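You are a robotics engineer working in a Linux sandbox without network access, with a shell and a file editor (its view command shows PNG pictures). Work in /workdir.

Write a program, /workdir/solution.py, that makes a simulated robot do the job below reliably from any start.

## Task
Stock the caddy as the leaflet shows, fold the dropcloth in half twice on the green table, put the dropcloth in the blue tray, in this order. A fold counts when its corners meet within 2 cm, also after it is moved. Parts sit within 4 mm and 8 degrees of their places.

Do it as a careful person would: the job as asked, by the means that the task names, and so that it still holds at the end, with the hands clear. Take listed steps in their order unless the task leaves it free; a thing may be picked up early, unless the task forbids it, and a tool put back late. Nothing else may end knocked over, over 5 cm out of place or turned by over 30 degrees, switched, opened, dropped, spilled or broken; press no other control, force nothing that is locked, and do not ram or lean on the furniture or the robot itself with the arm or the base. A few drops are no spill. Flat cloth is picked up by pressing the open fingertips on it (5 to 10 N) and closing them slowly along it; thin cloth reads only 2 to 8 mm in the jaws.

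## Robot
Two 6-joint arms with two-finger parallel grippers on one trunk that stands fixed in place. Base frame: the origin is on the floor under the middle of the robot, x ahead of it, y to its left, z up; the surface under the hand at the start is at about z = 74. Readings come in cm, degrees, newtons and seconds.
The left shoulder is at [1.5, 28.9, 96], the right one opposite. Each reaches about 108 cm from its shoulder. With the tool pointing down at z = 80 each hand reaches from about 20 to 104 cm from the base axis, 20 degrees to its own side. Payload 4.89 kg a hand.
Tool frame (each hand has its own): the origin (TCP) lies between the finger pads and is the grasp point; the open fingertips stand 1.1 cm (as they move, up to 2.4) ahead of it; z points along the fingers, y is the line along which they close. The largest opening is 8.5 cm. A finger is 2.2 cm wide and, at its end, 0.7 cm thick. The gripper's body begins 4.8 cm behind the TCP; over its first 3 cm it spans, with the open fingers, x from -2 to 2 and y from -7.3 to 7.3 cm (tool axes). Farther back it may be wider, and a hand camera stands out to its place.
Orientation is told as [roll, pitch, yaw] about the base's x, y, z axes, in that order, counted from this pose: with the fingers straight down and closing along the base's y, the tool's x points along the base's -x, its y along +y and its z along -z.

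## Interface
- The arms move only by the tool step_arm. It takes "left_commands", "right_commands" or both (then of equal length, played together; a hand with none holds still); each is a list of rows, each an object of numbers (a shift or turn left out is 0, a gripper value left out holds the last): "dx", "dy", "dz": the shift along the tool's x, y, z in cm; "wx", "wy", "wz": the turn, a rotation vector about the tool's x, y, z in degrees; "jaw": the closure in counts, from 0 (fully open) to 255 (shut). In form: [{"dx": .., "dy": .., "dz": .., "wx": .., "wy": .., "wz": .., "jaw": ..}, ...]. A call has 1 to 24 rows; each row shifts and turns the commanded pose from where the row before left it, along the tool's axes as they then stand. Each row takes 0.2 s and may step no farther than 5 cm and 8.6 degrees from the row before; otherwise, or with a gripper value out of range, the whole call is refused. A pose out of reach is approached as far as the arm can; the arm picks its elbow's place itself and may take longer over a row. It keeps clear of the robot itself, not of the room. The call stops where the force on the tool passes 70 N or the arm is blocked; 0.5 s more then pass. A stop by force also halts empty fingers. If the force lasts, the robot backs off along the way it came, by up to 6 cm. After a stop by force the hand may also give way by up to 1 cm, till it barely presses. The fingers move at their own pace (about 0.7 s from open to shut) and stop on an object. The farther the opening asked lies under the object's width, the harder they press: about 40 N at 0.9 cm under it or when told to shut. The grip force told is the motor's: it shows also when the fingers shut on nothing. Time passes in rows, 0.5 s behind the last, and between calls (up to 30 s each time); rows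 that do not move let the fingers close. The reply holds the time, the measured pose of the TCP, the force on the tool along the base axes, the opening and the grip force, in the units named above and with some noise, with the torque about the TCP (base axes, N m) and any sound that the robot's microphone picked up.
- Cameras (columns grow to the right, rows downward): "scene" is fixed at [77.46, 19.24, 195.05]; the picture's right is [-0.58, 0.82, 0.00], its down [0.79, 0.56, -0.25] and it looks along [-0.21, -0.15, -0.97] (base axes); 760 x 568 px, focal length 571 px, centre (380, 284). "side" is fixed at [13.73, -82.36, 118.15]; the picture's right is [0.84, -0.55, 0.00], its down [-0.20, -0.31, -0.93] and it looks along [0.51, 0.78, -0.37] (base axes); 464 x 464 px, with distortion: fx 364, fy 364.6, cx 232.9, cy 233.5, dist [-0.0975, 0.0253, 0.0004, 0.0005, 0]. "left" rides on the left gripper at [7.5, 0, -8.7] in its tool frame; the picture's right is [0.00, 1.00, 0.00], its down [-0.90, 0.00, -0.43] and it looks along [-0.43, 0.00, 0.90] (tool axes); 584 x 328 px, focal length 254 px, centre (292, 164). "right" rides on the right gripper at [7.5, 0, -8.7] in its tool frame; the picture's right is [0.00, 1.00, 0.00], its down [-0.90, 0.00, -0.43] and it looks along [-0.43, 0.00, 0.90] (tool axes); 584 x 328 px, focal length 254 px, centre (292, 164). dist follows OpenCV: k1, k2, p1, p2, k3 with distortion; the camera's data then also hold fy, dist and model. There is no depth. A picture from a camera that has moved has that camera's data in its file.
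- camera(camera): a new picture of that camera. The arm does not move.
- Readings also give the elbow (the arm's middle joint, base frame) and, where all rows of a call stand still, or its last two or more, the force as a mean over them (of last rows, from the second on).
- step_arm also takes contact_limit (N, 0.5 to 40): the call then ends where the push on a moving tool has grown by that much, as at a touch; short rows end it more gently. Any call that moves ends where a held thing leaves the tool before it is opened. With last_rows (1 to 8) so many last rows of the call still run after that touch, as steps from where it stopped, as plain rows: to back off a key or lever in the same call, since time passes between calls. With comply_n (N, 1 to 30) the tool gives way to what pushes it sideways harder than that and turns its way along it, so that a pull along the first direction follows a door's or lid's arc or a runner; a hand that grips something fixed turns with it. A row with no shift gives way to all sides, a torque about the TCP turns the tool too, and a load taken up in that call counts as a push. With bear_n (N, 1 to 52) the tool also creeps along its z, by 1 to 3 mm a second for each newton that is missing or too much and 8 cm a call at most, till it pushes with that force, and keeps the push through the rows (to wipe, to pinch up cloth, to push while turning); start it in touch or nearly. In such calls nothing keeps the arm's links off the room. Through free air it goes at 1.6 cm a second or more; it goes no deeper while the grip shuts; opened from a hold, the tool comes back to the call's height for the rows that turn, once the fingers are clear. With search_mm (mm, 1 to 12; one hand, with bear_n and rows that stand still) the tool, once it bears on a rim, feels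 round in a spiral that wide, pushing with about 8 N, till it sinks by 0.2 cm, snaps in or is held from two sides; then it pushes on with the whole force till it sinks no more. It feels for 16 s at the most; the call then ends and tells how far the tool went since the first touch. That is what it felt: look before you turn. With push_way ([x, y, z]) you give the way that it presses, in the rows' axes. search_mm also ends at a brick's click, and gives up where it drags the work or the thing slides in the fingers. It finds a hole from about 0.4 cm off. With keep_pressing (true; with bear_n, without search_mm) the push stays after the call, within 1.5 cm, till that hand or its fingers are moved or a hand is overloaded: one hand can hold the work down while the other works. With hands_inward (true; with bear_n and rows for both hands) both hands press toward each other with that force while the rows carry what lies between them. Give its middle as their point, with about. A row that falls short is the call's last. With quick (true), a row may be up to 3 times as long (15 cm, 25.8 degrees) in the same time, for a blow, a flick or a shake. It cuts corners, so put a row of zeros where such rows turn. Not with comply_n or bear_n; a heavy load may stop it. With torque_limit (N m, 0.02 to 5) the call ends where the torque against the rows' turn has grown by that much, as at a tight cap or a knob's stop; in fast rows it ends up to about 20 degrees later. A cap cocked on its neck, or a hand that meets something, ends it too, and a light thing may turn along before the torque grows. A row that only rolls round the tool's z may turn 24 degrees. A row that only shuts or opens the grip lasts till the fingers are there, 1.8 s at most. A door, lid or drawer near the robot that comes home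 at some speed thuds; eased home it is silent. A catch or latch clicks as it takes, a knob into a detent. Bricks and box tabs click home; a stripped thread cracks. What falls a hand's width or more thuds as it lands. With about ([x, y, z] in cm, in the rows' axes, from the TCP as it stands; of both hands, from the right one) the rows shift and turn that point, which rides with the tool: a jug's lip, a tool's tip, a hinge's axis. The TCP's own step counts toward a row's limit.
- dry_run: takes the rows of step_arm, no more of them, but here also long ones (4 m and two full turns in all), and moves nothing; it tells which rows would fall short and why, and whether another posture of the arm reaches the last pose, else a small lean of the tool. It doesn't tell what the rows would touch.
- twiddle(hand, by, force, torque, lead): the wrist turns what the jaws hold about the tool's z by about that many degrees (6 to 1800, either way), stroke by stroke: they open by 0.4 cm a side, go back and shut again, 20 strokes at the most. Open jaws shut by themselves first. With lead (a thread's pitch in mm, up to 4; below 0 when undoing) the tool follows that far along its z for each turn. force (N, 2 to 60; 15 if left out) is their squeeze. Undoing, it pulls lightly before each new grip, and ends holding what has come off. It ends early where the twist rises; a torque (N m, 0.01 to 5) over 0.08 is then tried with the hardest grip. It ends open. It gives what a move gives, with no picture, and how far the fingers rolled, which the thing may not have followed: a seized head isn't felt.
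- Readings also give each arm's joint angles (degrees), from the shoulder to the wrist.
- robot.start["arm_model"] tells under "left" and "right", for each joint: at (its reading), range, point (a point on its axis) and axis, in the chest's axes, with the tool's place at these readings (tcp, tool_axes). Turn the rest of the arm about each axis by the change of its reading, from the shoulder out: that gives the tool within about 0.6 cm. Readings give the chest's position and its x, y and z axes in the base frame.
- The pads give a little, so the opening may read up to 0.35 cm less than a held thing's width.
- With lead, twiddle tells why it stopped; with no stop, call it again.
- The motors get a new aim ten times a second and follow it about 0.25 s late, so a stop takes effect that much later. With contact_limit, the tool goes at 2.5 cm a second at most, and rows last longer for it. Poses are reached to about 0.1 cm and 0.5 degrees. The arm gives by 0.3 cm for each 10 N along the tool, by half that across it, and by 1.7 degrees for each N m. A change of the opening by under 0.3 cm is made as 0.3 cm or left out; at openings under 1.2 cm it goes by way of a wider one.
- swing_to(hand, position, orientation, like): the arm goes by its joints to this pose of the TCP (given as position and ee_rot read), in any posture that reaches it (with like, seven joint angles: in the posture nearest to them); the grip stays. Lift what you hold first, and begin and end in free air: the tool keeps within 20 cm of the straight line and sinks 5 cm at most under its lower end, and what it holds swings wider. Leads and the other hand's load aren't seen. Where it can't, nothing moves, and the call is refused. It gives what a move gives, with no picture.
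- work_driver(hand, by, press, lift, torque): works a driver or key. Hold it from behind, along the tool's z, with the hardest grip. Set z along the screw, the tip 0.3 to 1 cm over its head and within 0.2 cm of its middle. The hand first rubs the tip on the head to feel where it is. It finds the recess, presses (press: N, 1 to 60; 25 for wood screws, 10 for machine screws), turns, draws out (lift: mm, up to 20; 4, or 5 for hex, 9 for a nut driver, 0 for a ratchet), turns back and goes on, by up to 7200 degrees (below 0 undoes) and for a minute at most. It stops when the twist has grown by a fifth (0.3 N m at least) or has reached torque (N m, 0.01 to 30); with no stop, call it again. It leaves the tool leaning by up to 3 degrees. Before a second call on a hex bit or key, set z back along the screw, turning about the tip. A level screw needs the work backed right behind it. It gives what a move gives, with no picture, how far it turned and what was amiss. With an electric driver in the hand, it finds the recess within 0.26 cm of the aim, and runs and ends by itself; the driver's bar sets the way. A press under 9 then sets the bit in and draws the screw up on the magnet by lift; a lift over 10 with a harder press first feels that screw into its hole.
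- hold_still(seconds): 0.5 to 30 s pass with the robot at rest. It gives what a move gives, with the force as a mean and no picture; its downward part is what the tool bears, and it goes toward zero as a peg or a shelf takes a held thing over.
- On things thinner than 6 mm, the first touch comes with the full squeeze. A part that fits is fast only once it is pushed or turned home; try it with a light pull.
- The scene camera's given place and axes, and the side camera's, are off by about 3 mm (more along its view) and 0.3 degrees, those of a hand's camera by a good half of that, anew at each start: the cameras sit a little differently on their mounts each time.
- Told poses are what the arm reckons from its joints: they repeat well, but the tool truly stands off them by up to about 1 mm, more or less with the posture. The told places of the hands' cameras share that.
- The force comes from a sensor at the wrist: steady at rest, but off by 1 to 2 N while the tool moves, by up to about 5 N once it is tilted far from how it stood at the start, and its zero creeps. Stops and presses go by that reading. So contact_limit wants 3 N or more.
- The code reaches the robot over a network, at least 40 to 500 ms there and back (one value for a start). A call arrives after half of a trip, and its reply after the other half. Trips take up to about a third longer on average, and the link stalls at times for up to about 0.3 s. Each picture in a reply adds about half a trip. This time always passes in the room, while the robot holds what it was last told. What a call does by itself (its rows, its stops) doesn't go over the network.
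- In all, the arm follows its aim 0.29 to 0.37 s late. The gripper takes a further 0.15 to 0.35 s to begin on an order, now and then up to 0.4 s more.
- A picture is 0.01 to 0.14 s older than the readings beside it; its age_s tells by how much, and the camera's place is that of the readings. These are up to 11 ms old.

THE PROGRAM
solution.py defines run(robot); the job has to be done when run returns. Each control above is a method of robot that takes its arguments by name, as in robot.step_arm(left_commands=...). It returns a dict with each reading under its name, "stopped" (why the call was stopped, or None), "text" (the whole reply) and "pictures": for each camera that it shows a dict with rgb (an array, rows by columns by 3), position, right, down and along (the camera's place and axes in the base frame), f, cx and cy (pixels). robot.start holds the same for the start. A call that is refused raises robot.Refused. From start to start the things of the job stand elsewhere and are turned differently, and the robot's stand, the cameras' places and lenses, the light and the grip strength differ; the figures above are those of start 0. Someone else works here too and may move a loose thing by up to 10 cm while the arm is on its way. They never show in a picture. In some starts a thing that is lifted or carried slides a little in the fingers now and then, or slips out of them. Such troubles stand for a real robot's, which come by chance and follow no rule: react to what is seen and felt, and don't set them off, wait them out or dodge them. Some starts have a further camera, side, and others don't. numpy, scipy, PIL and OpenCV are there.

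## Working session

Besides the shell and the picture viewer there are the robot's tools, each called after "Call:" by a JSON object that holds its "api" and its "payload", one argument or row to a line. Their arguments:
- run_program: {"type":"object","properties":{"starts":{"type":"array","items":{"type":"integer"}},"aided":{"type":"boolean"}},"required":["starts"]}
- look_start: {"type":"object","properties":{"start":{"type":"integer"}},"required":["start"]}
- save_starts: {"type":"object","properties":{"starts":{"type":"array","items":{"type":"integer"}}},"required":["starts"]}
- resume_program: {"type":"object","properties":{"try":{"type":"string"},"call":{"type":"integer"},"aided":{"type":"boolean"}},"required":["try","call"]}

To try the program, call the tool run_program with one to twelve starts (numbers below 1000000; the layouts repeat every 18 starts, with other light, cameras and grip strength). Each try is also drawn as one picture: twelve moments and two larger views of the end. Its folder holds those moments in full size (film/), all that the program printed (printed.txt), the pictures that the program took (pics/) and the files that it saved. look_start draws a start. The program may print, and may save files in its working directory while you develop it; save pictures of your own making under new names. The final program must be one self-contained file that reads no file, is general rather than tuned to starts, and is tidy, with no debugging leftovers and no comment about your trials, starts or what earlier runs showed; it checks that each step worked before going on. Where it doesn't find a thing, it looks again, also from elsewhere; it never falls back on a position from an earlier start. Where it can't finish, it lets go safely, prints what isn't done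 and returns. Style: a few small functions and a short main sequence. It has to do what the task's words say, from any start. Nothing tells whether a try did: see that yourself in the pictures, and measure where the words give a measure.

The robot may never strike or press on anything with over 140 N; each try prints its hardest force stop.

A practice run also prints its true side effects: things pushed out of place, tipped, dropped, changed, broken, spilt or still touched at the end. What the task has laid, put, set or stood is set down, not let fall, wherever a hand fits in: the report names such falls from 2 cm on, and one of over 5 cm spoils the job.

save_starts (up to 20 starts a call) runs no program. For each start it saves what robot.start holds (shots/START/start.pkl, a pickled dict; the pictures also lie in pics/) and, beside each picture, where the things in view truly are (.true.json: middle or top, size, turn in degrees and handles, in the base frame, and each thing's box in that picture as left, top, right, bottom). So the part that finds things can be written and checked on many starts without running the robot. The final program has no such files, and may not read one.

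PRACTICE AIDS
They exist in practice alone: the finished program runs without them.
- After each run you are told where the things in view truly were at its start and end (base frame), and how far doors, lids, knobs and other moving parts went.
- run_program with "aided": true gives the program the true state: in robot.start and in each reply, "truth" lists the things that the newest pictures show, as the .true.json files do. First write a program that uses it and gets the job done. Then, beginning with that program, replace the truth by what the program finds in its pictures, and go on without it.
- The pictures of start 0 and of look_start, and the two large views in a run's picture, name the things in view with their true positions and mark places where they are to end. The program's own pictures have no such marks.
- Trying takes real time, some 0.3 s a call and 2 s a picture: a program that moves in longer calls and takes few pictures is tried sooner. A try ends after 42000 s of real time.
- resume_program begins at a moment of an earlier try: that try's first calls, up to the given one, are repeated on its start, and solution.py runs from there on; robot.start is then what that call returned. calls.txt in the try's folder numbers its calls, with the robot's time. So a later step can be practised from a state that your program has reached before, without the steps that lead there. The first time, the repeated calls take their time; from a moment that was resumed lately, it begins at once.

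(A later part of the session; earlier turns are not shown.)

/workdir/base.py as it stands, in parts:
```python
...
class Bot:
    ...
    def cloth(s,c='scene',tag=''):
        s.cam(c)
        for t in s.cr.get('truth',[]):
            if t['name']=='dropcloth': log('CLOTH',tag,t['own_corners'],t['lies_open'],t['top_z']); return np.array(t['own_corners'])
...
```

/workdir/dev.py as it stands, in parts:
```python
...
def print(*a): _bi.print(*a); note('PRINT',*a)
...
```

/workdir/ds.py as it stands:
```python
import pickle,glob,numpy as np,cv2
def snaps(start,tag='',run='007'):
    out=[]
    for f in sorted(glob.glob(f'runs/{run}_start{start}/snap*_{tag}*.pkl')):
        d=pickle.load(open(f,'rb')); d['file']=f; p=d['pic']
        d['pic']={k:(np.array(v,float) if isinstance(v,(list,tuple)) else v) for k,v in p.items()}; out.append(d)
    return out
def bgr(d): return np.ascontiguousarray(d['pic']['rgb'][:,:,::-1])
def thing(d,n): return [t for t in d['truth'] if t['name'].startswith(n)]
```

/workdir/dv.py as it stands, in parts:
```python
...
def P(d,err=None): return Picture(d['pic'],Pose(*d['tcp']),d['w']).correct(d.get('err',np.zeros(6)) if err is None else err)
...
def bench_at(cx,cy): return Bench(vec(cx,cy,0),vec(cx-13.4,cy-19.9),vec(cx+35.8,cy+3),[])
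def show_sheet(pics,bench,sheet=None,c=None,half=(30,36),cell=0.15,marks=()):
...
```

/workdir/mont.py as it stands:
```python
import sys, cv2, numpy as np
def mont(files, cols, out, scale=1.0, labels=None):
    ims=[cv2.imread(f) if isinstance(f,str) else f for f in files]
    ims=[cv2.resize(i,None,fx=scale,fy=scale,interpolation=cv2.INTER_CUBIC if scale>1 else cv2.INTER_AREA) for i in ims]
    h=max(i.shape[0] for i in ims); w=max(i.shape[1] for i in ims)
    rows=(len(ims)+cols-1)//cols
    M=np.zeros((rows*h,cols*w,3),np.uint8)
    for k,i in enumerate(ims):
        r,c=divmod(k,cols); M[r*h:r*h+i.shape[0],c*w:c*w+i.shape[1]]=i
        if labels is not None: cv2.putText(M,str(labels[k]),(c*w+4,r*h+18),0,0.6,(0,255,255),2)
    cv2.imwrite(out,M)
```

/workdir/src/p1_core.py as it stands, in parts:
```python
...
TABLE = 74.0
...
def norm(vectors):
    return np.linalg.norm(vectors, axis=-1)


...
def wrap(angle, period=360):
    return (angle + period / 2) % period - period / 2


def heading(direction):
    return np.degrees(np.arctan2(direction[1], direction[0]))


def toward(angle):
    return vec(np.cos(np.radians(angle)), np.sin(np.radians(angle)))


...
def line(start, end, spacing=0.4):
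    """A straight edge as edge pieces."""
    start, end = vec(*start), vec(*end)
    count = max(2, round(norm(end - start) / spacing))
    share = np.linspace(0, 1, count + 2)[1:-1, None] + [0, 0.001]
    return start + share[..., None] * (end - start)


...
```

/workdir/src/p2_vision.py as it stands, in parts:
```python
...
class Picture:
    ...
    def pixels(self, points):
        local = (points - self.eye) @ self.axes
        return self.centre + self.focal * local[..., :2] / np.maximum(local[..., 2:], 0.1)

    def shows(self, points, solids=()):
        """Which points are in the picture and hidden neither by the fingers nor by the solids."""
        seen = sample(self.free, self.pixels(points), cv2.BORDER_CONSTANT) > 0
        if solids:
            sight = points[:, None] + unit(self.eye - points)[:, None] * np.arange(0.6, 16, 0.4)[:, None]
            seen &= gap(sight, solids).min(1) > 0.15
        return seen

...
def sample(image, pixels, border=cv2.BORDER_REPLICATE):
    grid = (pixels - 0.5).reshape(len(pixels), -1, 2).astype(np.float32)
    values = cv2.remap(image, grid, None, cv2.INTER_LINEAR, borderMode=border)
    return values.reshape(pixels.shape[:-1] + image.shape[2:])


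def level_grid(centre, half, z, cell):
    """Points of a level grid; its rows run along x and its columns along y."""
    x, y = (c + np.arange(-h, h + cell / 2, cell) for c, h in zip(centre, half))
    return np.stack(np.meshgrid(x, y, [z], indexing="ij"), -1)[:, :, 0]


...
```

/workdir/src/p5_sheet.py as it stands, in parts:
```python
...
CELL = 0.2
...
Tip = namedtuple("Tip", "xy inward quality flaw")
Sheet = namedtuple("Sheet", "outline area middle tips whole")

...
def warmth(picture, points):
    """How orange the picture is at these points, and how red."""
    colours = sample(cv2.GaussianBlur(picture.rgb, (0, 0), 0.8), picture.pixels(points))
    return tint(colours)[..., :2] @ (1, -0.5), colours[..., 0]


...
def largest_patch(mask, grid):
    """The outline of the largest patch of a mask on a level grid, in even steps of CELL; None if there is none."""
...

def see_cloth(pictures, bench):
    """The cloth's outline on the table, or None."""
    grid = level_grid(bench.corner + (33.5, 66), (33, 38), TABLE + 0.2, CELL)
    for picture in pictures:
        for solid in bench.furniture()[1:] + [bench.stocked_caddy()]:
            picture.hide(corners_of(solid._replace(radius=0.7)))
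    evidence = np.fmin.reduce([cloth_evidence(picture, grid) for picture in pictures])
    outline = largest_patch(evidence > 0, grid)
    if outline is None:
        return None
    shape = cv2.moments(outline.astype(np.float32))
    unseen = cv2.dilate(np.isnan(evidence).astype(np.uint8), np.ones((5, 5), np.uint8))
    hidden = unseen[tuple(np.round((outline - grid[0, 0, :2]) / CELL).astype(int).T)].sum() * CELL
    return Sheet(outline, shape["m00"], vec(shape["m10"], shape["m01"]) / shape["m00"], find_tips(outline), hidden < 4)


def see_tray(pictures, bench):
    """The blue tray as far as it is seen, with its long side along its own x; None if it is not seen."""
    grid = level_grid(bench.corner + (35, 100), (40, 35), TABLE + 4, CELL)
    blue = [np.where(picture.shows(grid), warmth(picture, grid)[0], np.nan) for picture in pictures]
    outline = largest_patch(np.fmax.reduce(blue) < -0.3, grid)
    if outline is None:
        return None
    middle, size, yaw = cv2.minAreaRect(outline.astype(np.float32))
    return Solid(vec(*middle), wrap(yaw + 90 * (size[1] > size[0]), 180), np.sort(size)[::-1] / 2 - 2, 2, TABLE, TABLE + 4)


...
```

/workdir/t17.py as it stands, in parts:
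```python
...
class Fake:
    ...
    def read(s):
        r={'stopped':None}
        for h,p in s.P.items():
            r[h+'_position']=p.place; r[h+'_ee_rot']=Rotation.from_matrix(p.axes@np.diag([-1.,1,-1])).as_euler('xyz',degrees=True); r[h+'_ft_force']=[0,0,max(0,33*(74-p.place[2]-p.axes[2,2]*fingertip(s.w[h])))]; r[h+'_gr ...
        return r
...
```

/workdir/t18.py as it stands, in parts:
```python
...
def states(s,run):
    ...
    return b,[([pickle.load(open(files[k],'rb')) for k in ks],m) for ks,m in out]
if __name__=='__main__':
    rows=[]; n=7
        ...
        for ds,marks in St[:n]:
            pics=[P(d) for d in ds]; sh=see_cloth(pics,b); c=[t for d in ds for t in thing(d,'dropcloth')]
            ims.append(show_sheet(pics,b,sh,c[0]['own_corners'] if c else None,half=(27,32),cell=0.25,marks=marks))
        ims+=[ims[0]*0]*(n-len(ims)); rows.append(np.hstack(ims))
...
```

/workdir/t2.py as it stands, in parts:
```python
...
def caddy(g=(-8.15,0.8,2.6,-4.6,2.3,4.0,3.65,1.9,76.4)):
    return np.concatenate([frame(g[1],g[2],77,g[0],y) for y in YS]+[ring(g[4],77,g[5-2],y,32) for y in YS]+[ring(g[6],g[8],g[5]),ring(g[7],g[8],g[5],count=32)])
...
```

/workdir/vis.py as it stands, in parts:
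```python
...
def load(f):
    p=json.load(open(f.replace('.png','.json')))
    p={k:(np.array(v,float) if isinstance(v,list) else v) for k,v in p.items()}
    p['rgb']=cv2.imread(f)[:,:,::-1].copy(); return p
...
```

View /workdir/v/a.png

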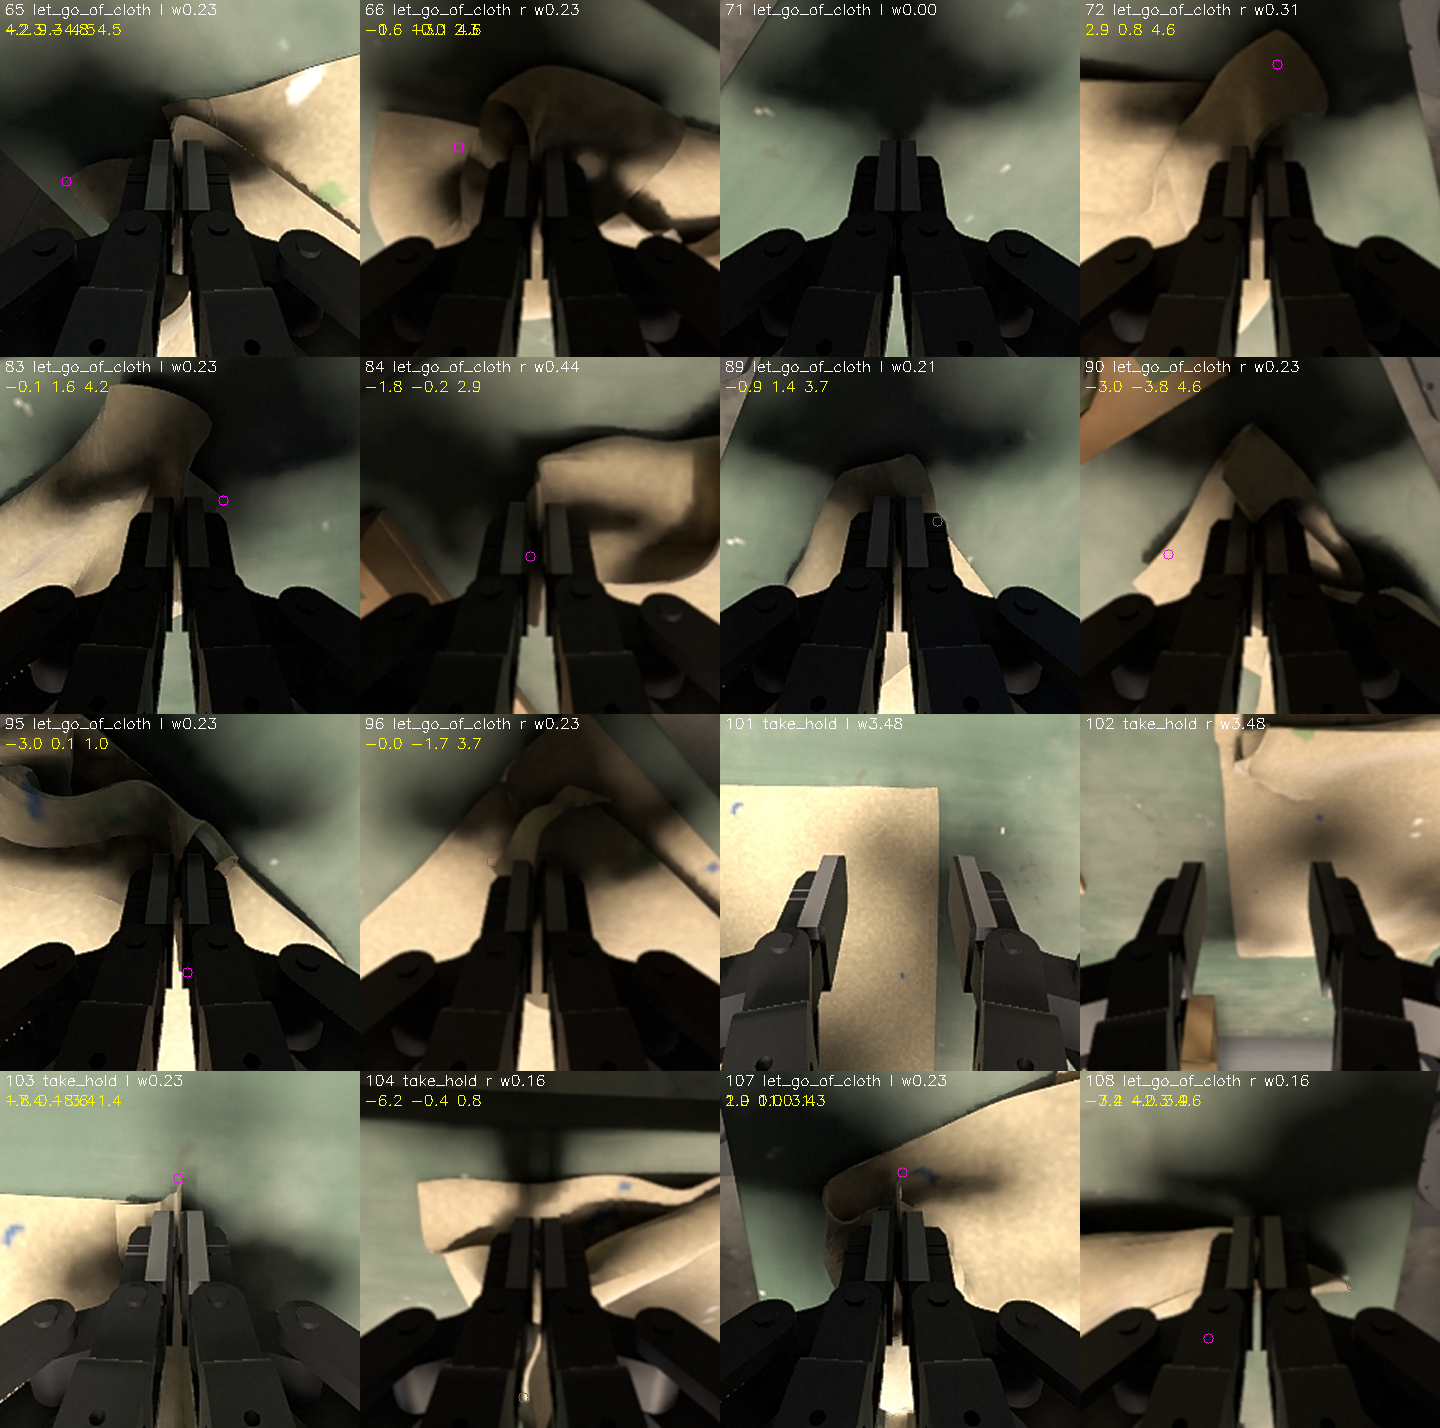

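```bash
cd /workdir && cat > t23.py <<'E'
exec(open('dv.py').read())
LAY=pickle.load(open('layouts.pkl','rb'))
ims=[]
for s in range(42,54):
    b=bench_at(*LAY[s%18][0][:2]); S=snaps(s,'look_down','014'); t=[t for t in LAY[s%18][1] if 'tray' in t['name']][0]
    r=see_tray([P(S[0])],b); p=t.get('top'); print(s,r.xy-p[:2],round(wrap(r.yaw-t['yaw']-90,180),1),r.half+2)
    if s==43: cv2.imwrite('v/a.png',np.hstack([bgr(d) for d in S[:3]])); print([see_tray([P(d) for d in S[:k]],b).half+2 for k in range(1,6)])
print(t)
E
python3 t23.py
```

```text
42 [-0.01  0.04] -0.1 [16.63 12.64]
43 [6.93 9.86] -40.8 [15.44  7.99]
[array([15.44,  7.99]), array([11.76,  0.75]), array([16.29, 12.62]), array([20.02,  9.92]), array([12.02,  0.66])]
44 [0.87 2.87] -0.7 [15.9   9.95]
45 [3.14 0.96] -0.5 [13.68 12.92]
46 [ 6.4  10.99] -37.4 [14.09  7.16]
47 [-0.13  0.1 ] 0.1 [16.45 12.51]
48 [ 3.97 -0.01] 89.2 [12.66 12.24]
49 [0.29 0.  ] 0.6 [16.45 12.46]
50 [1.37 1.66] 0.2 [15.49 10.81]
51 [-0.1   0.05] -0.4 [16.67 12.66]
52 [-0.19 -0.01] -0.4 [16.62 12.65]
53 [-1.54 -0.01] 0.1 [15.1  12.66]
{'name': 'blue tray', 'top': [65.5, 53.4, 74.4], 'size': [24.3, 32.3], 'yaw': -88.0}
```

View /workdir/v/a.png

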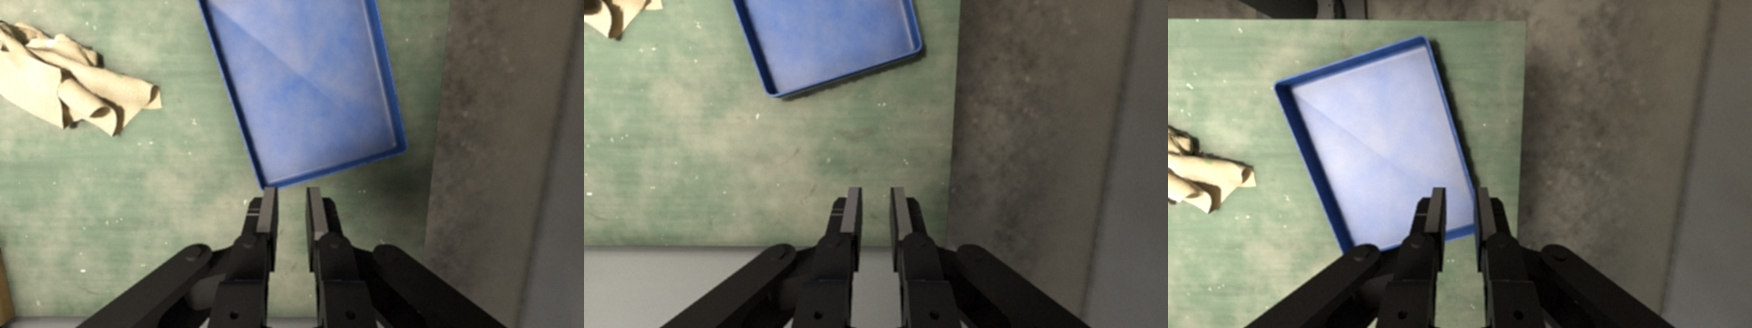

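```bash
cd /workdir && cat > t23.py <<'E'
exec(open('dv.py').read())
LAY=pickle.load(open('layouts.pkl','rb'))
ims=[]
for s in range(42,54):
    b=bench_at(*LAY[s%18][0][:2]); S=snaps(s,'look_down','014'); t=[t for t in LAY[s%18][1] if 'tray' in t['name']][0]
    n=sum(1 for d in S[:5] if d['hand']=='left' and d['tcp'][0][1]>b.caddy[1]+66)
    grid=level_grid(b.corner + (35, 100), (32, 24), TABLE + 4, 0.3)
    row=[]
    for d in [S[0],S[n-1]]:
        p=P(d); c=sample(cv2.GaussianBlur(p.rgb,(0,0),0.8),p.pixels(grid)); 
        bl=np.log((c[...,2]+4)/(c[...,1]+4)); sh=p.shows(grid); v=np.where(sh,bl,np.nan)
        print(s,n,np.nanpercentile(v,(5,20,40,60,70,80,90,98)))
        row.append(np.clip(np.nan_to_num(v-np.nanpercentile(v,15),nan=-1)*400+60,0,255).astype(np.uint8))
    ims.append(np.vstack(row))
cv2.imwrite('v/a.png',np.hstack(ims))
E
python3 t23.py
```

```text
42 1 [-0.19 -0.18 -0.17  0.17  0.23  0.26  0.32  0.62]
42 1 [-0.19 -0.18 -0.17  0.17  0.23  0.26  0.32  0.62]
43 4 [-0.22 -0.2  -0.19  0.14  0.22  0.26  0.3   0.49]
43 4 [-0.22 -0.21 -0.19  0.12  0.16  0.19  0.24  0.55]
44 2 [-0.2  -0.18 -0.16  0.26  0.3   0.33  0.37  0.59]
44 2 [-0.19 -0.18 -0.17 -0.16 -0.13  0.23  0.3   0.5 ]
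45 3 [-0.12 -0.11 -0.1  -0.02  0.33  0.37  0.41  0.62]
45 3 [-0.13 -0.11 -0.1   0.24  0.28  0.31  0.37  0.67]
46 3 [-0.23 -0.22 -0.2   0.11  0.19  0.22  0.26  0.52]
46 3 [-0.23 -0.22 -0.2   0.2   0.26  0.3   0.34  0.53]
47 1 [-0.24 -0.2  -0.18  0.16  0.23  0.26  0.31  0.57]
47 1 [-0.24 -0.2  -0.18  0.16  0.23  0.26  0.31  0.57]
48 3 [-0.2  -0.18 -0.17 -0.11  0.28  0.32  0.36  0.54]
48 3 [-0.2  -0.18 -0.17  0.19  0.23  0.26  0.31  0.58]
49 1 [-0.21 -0.2  -0.19  0.17  0.21  0.24  0.29  0.54]
49 1 [-0.21 -0.2  -0.19  0.17  0.21  0.24  0.29  0.54]
50 2 [-0.17 -0.16 -0.15  0.25  0.29  0.33  0.37  0.56]
50 2 [-0.17 -0.16 -0.15 -0.14 -0.13  0.24  0.3   0.5 ]
51 1 [-0.2  -0.19 -0.17  0.2   0.26  0.29  0.34  0.57]
51 1 [-0.2  -0.19 -0.17  0.2   0.26  0.29  0.34  0.57]
52 1 [-0.2  -0.18 -0.17  0.2   0.25  0.29  0.34  0.6 ]
52 1 [-0.2  -0.18 -0.17  0.2   0.25  0.29  0.34  0.6 ]
53 2 [-0.16 -0.15 -0.14  0.11  0.3   0.34  0.38  0.59]
53 2 [-0.16 -0.15 -0.14 -0.13  0.22  0.29  0.34  0.56]
```

View /workdir/v/a.png

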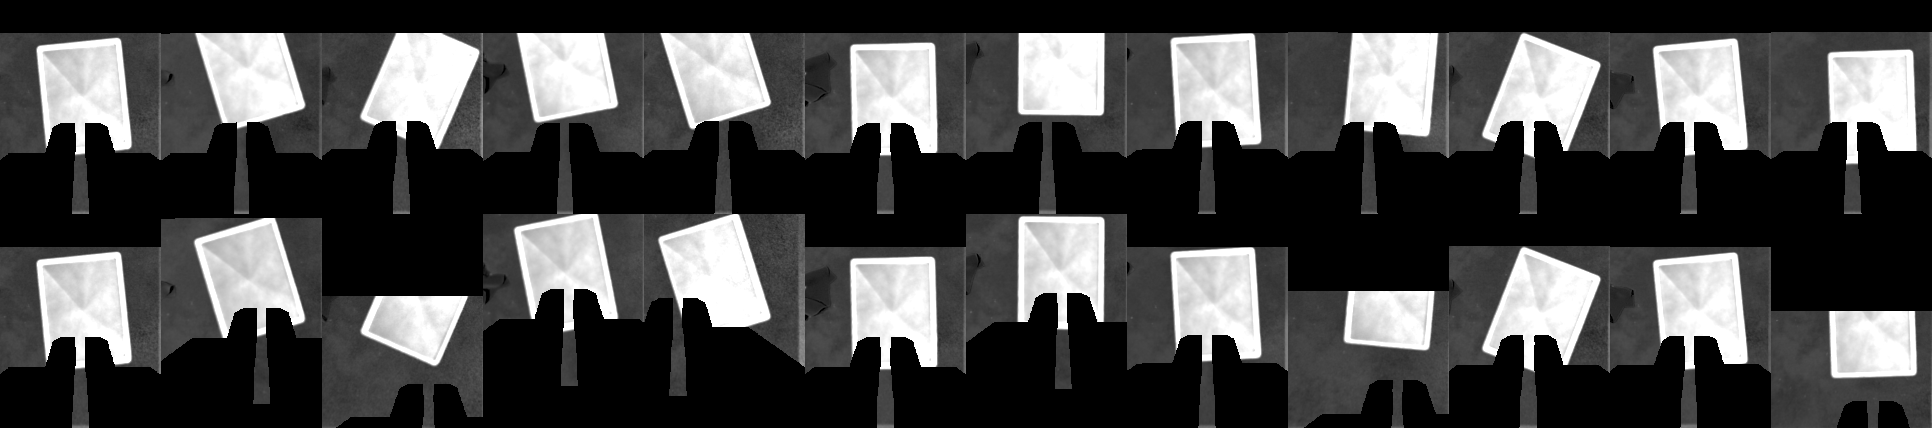

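```bash
cd /workdir && grep -n "def tint" -A6 src/p2_vision.py && grep -n "def level_grid" -A6 src/p2_vision.py && grep -n "class Picture" -A62 src/p2_vision.py && python3 - <<'E'
import re
s=open('/workdir/src/p5_sheet.py').read()
s=s.replace('''    blue = [np.where(picture.shows(grid), warmth(picture, grid)[0], np.nan) for picture in pictures]
    outline = largest_patch(np.fmax.reduce(blue) < -0.3, grid)
''','''    outline = largest_patch(np.fmin.reduce([blueness(picture, grid) for picture in pictures]) > 0.16, grid)
''')
s=s.replace('''def see_tray(pictures, bench):''','''def blueness(picture, grid):
    """How much bluer than the table the picture is on a grid, NaN where it shows nothing."""
    colours = sample(cv2.GaussianBlur(picture.rgb, (0, 0), 0.8), picture.pixels(grid)) + 4
    blue = np.where(picture.shows(grid), np.log(colours[..., 2] / colours[..., 1]), np.nan)
    return blue - np.nanpercentile(blue, 15)


def see_tray(pictures, bench):''')
s=s.replace("grid = level_grid(bench.corner + (35, 100), (40, 35), TABLE + 4, CELL)","grid = level_grid(bench.corner + (35, 98), (33, 28), TABLE + 4, CELL)")
s=s.replace('''Sheet = namedtuple''','''Hem = namedtuple("Hem", "left right inward corners longest")
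Sheet = namedtuple''')
s=s.replace('''def see_cloth(pictures, bench):''','''def straight_run(outline, start, side):
    """How far an outline runs straight on from one of its points: the point where that ends."""
    points = np.roll(outline[::side], -norm(outline[::side] - start).argmin(), 0)
    for count in range(min(len(points) // 2, 270), 10, -3):
        if np.abs((points[:count] - start) @ toward(heading(points[count] - start) + 90)).max() < 1:
            break
    return points[count]


def find_hems(sheet):
    """The straight edges that begin at flat corners, with their ends as seen from within the cloth."""
    corners = [tip for tip in sheet.tips if tip.flaw < 0.8]
    for corner in corners:
        ends = [straight_run(sheet.outline, corner.xy, side) for side in (1, -1)]
        for end in ends:
            others = [other.xy for other in corners if norm(other.xy - end) < 3.5]
            left, right = corner.xy, (others + [end])[0]
            if toward(heading(left - right) - 90) @ corner.inward < 0:
                left, right = right, left
            yield Hem(left, right, toward(heading(left - right) - 90), 1 + len(others), max(norm(ends - corner.xy)))


def see_cloth(pictures, bench):''')
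s=s.replace('"""The straight edges that begin at flat corners, with their ends as seen from within the cloth."""','"""The straight edges that begin at flat corners; left and right are as seen looking into the cloth."""')
open('/workdir/src/p5_sheet.py','w').write(s)
E
cat > t23.py <<'E'
exec(open('dv.py').read())
LAY=pickle.load(open('layouts.pkl','rb'))
for s in range(42,54):
    b=bench_at(*LAY[s%18][0][:2]); S=snaps(s,'look_down','014'); t=[t for t in LAY[s%18][1] if 'tray' in t['name']][0]
    n=sum(1 for d in S[:5] if d['hand']=='left' and d['tcp'][0][1]>b.caddy[1]+66)
    r=see_tray([P(d) for d in S[:n]],b); p=t.get('top'); print(s,n,r.xy-p[:2],round(wrap(r.yaw-t['yaw']-90,180),1),r.half+2)
E
python3 t23.py
cat > t24.py <<'E'
exec(open('t18.py').read().split("if __name__")[0])
rows=[]; n=7
for s in map(int,sys.argv[2:]):
    b,St=states(s,sys.argv[1]); ims=[]
    for ds,marks in St[1:n+1]:
        pics=[P(d) for d in ds]; sh=see_cloth(pics,b); c=[t for d in ds for t in thing(d,'dropcloth')]
        im=show_sheet(pics,b,sh._replace(tips=[]),c[0]['own_corners'] if c else None,half=(33,32),cell=0.28)
        g=b.corner+(30,62)-(33,32); px=lambda xy:tuple(int(v) for v in ((xy-g)/0.28)[::-1])
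        for t in sh.tips:
            if t.flaw<2: cv2.putText(im,'%.1f'%t.flaw,px(t.xy+3*t.inward),0,0.4,(0,0,0))
        for h in find_hems(sh): cv2.line(im,px(h.left),px(h.right),(255,0,0),2); cv2.putText(im,'%d'%norm(h.left-h.right),px((h.left+h.right)/2+3*h.inward),0,0.4,(255,0,0))
        ims.append(im)
    ims+=[ims[0]*0]*(n-len(ims)); rows.append(np.hstack(ims))
cv2.imwrite('v/a.png',np.vstack(rows))
E
python3 t24.py 012 19 22 24 25 26 28 29
```

```text
42 1 [-0.01  0.04] -0.1 [16.63 12.64]
43 4 [-3.24 -8.48] -37.1 [20.02  9.92]
44 2 [0.45 0.26] -0.3 [16.51 12.49]
45 3 [0.05 0.36] -0.1 [16.88 12.82]
46 3 [0.25 0.06] 0.3 [16.46 12.47]
47 1 [-0.13  0.1 ] 0.1 [16.45 12.51]
48 3 [-0.46  0.01] -0.4 [16.69 12.63]
49 1 [0.29 0.  ] 0.6 [16.45 12.46]
50 2 [ 1.15 -0.19] 0.1 [15.46 12.66]
51 1 [-0.1   0.05] -0.4 [16.67 12.66]
52 1 [-0.19 -0.01] -0.4 [16.62 12.65]
53 2 [ 0.03 -0.02] 0.1 [16.68 12.68]Traceback (most recent call last):
  File "/workdir/t24.py", line 11, in <module>
    for h in find_hems(sh): cv2.line(im,px(h.left),px(h.right),(255,0,0),2); cv2.putText(im,'%d'%norm(h.left-h.right),px((h.left+h.right)/2+3*h.inward),0,0.4,(255,0,0))
             ^^^^^^^^^
NameError: name 'find_hems' is not defined. Did you mean: 'find_tips'?
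```

View /workdir/v/a.png

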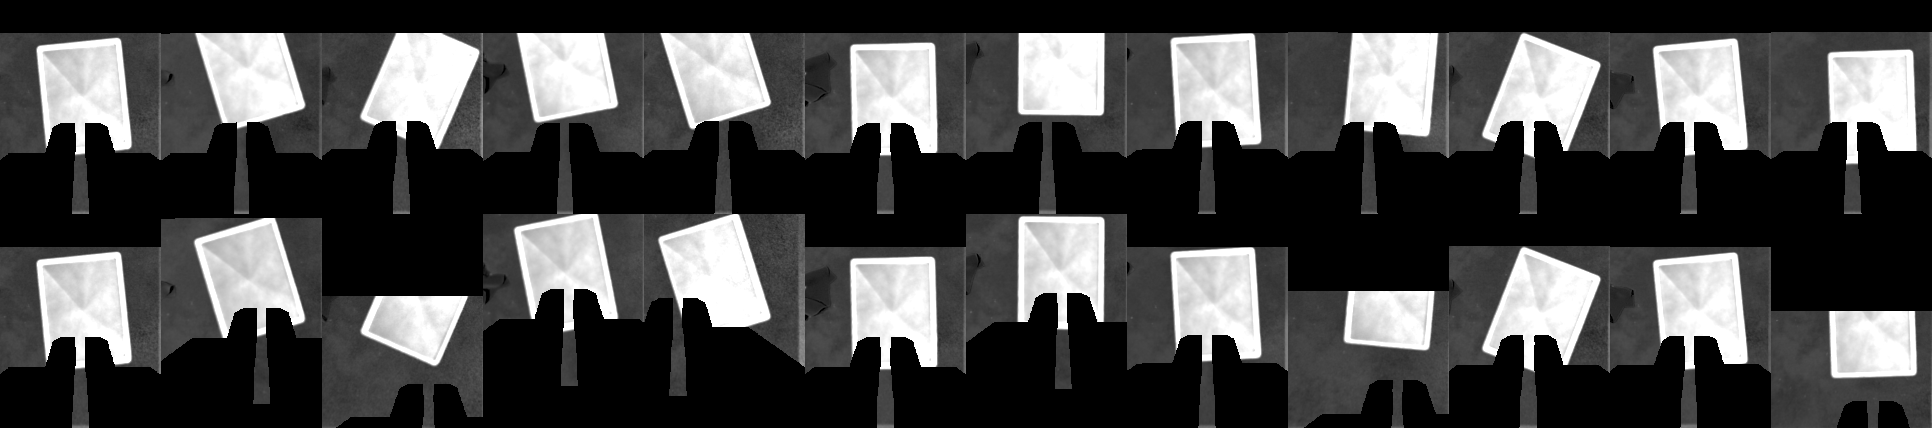

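```bash
cd /workdir && sed -n 1,75p src/p2_vision.py; python3 - <<'E'
import re
s=open('/workdir/src/p5_sheet.py').read()
s=s.replace('''    blue = [np.where(picture.shows(grid), warmth(picture, grid)[0], np.nan) for picture in pictures]
    outline = largest_patch(np.fmax.reduce(blue) < -0.3, grid)
''','''    outline = largest_patch(np.fmin.reduce([blueness(picture, grid) for picture in pictures]) > 0.16, grid)
''')
s=s.replace('''def see_tray(pictures, bench):''','''def blueness(picture, grid):
    """How much bluer than the table the picture is on a grid, NaN where it shows nothing."""
    colours = sample(cv2.GaussianBlur(picture.rgb, (0, 0), 0.8), picture.pixels(grid)) + 4
    blue = np.where(picture.shows(grid), np.log(colours[..., 2] / colours[..., 1]), np.nan)
    return blue - np.nanpercentile(blue, 15)


def see_tray(pictures, bench):''')
s=s.replace("grid = level_grid(bench.corner + (35, 100), (40, 35), TABLE + 4, CELL)","grid = level_grid(bench.corner + (35, 98), (33, 28), TABLE + 4, CELL)")
s=s.replace('''Sheet = namedtuple''','''Hem = namedtuple("Hem", "left right inward corners longest")
Sheet = namedtuple''')
s=s.replace('''def see_cloth(pictures, bench):''','''def straight_run(outline, start, side):
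    """How far an outline runs straight on from one of its points: the point where that ends."""
    points = np.roll(outline[::side], -norm(outline[::side] - start).argmin(), 0)
    for count in range(min(len(points) // 2, 270), 10, -3):
        if np.abs((points[:count] - start) @ toward(heading(points[count] - start) + 90)).max() < 1:
            break
    return points[count]


def find_hems(sheet):
    """The straight edges that begin at flat corners; left and right are as seen looking into the cloth."""
    corners = [tip for tip in sheet.tips if tip.flaw < 0.8]
    for corner in corners:
        ends = [straight_run(sheet.outline, corner.xy, side) for side in (1, -1)]
        for end in ends:
            others = [other.xy for other in corners if norm(other.xy - end) < 3.5]
            left, right = corner.xy, (others + [end])[0]
            if toward(heading(left - right) - 90) @ corner.inward < 0:
                left, right = right, left
            yield Hem(left, right, toward(heading(left - right) - 90), 1 + len(others), max(norm(ends - corner.xy)))


def see_cloth(pictures, bench):''')
open('/workdir/src/p5_sheet.py','w').write(s)
E
python3 t23.py; python3 t24.py 012 19 22 24 25 26 28 29
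```

```text
# ---------------------------------------------------------------- pictures

PRIOR_WEIGHT = 2.0


class Picture:
    """A picture from a hand's camera, with the fingers masked out."""

    def __init__(self, data, tool, width):
        self.rgb = np.asarray(data["rgb"], np.float32)
        self.tool = tool
        self.told = Pose(vec(*data["position"]), np.array([data[k] for k in ("right", "down", "along")]).T)
        self.focal, self.centre = data["f"], vec(data["cx"], data["cy"])
        self.correct(np.zeros(6))
        self.free = np.ones(self.rgb.shape[:2], np.uint8)
        for finger in spread_out(tool, finger_sections(width)):
            for pair in zip(finger, finger[1:]):
                self.hide(np.concatenate(pair))
        self.free = cv2.erode(self.free, np.ones((11, 11), np.uint8))

    def hide(self, corners):
        """Mask out a convex body."""
        cv2.fillConvexPoly(self.free, cv2.convexHull(self.pixels(corners).clip(-2e4, 2e4).astype(np.int32)), 0)

    def correct(self, error):
        """Allow for the camera's shift and turn on its mount."""
        self.eye = self.told.place + self.told.axes @ error[:3]
        self.axes = self.told.axes @ turn(error[3:])
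        return self

    def pixels(self, points):
        local = (points - self.eye) @ self.axes
        return self.centre + self.focal * local[..., :2] / np.maximum(local[..., 2:], 0.1)

    def shows(self, points, solids=()):
        """Which points are in the picture and hidden neither by the fingers nor by the solids."""
        seen = sample(self.free, self.pixels(points), cv2.BORDER_CONSTANT) > 0
        if solids:
            sight = points[:, None] + unit(self.eye - points)[:, None] * np.arange(0.6, 16, 0.4)[:, None]
            seen &= gap(sight, solids).min(1) > 0.15
        return seen

    def colours(self, points):
        return sample(self.rgb, self.pixels(points))


def sample(image, pixels, border=cv2.BORDER_REPLICATE):
    grid = (pixels - 0.5).reshape(len(pixels), -1, 2).astype(np.float32)
    values = cv2.remap(image, grid, None, cv2.INTER_LINEAR, borderMode=border)
    return values.reshape(pixels.shape[:-1] + image.shape[2:])


def level_grid(centre, half, z, cell):
    """Points of a level grid; its rows run along x and its columns along y."""
    x, y = (c + np.arange(-h, h + cell / 2, cell) for c, h in zip(centre, half))
    return np.stack(np.meshgrid(x, y, [z], indexing="ij"), -1)[:, :, 0]


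def edge_directions(picture, grid):
    """The doubled direction of the colour edges on a grid, as complex numbers no longer than 1."""
    image = np.log(cv2.GaussianBlur(picture.rgb, (0, 0), 0.8) + 12)
    view = sample(image, picture.pixels(grid))
    slope = np.gradient(view, axis=0) + 1j * np.gradient(view, axis=1)
    energy = (np.abs(slope) ** 2).sum(-1)
    seen = picture.shows(grid)
    noise = 12 * np.median(energy[seen]) if seen.any() else 1
    return seen * (slope ** 2).sum(-1) / (energy + noise + 1e-9), seen.astype(np.float32)


def match_level(pictures, grid, outline, yaws):
    """For each yaw and grid point: how many pieces of a level outline lie on edges, and how many are seen."""
    cell = grid[1, 0, 0] - grid[0, 0, 0]
    field, cover = map(sum, zip(*(edge_directions(picture, grid) for picture in pictures)))
    size = int(norm(outline[..., :2]).max() / cell) + 1
42 1 [ 0.   -0.01] -0.2 [16.91 12.95]
43 4 [0.31 0.26] -0.2 [17.04 12.77]
44 2 [0.45 0.16] -0.4 [16.86 12.85]
45 3 [-0.09  0.31] -0.0 [17.09 12.93]
46 3 [0.41 0.03] 0.3 [16.9 12.8]
47 1 [-0.05  0.01] 0.4 [16.85 12.9 ]
48 3 [-0.41 -0.05] -0.3 [16.94 12.94]
49 1 [ 0.33 -0.09] 0.6 [16.81 12.84]
50 2 [ 1.25 -0.24] -0.1 [15.62 13.01]
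51 1 [-0.05 -0.05] -0.3 [16.97 12.94]
52 1 [-0.16 -0.12] -0.4 [16.86 12.91]
53 2 [ 0.04 -0.03] -0.2 [16.93 12.96]
```

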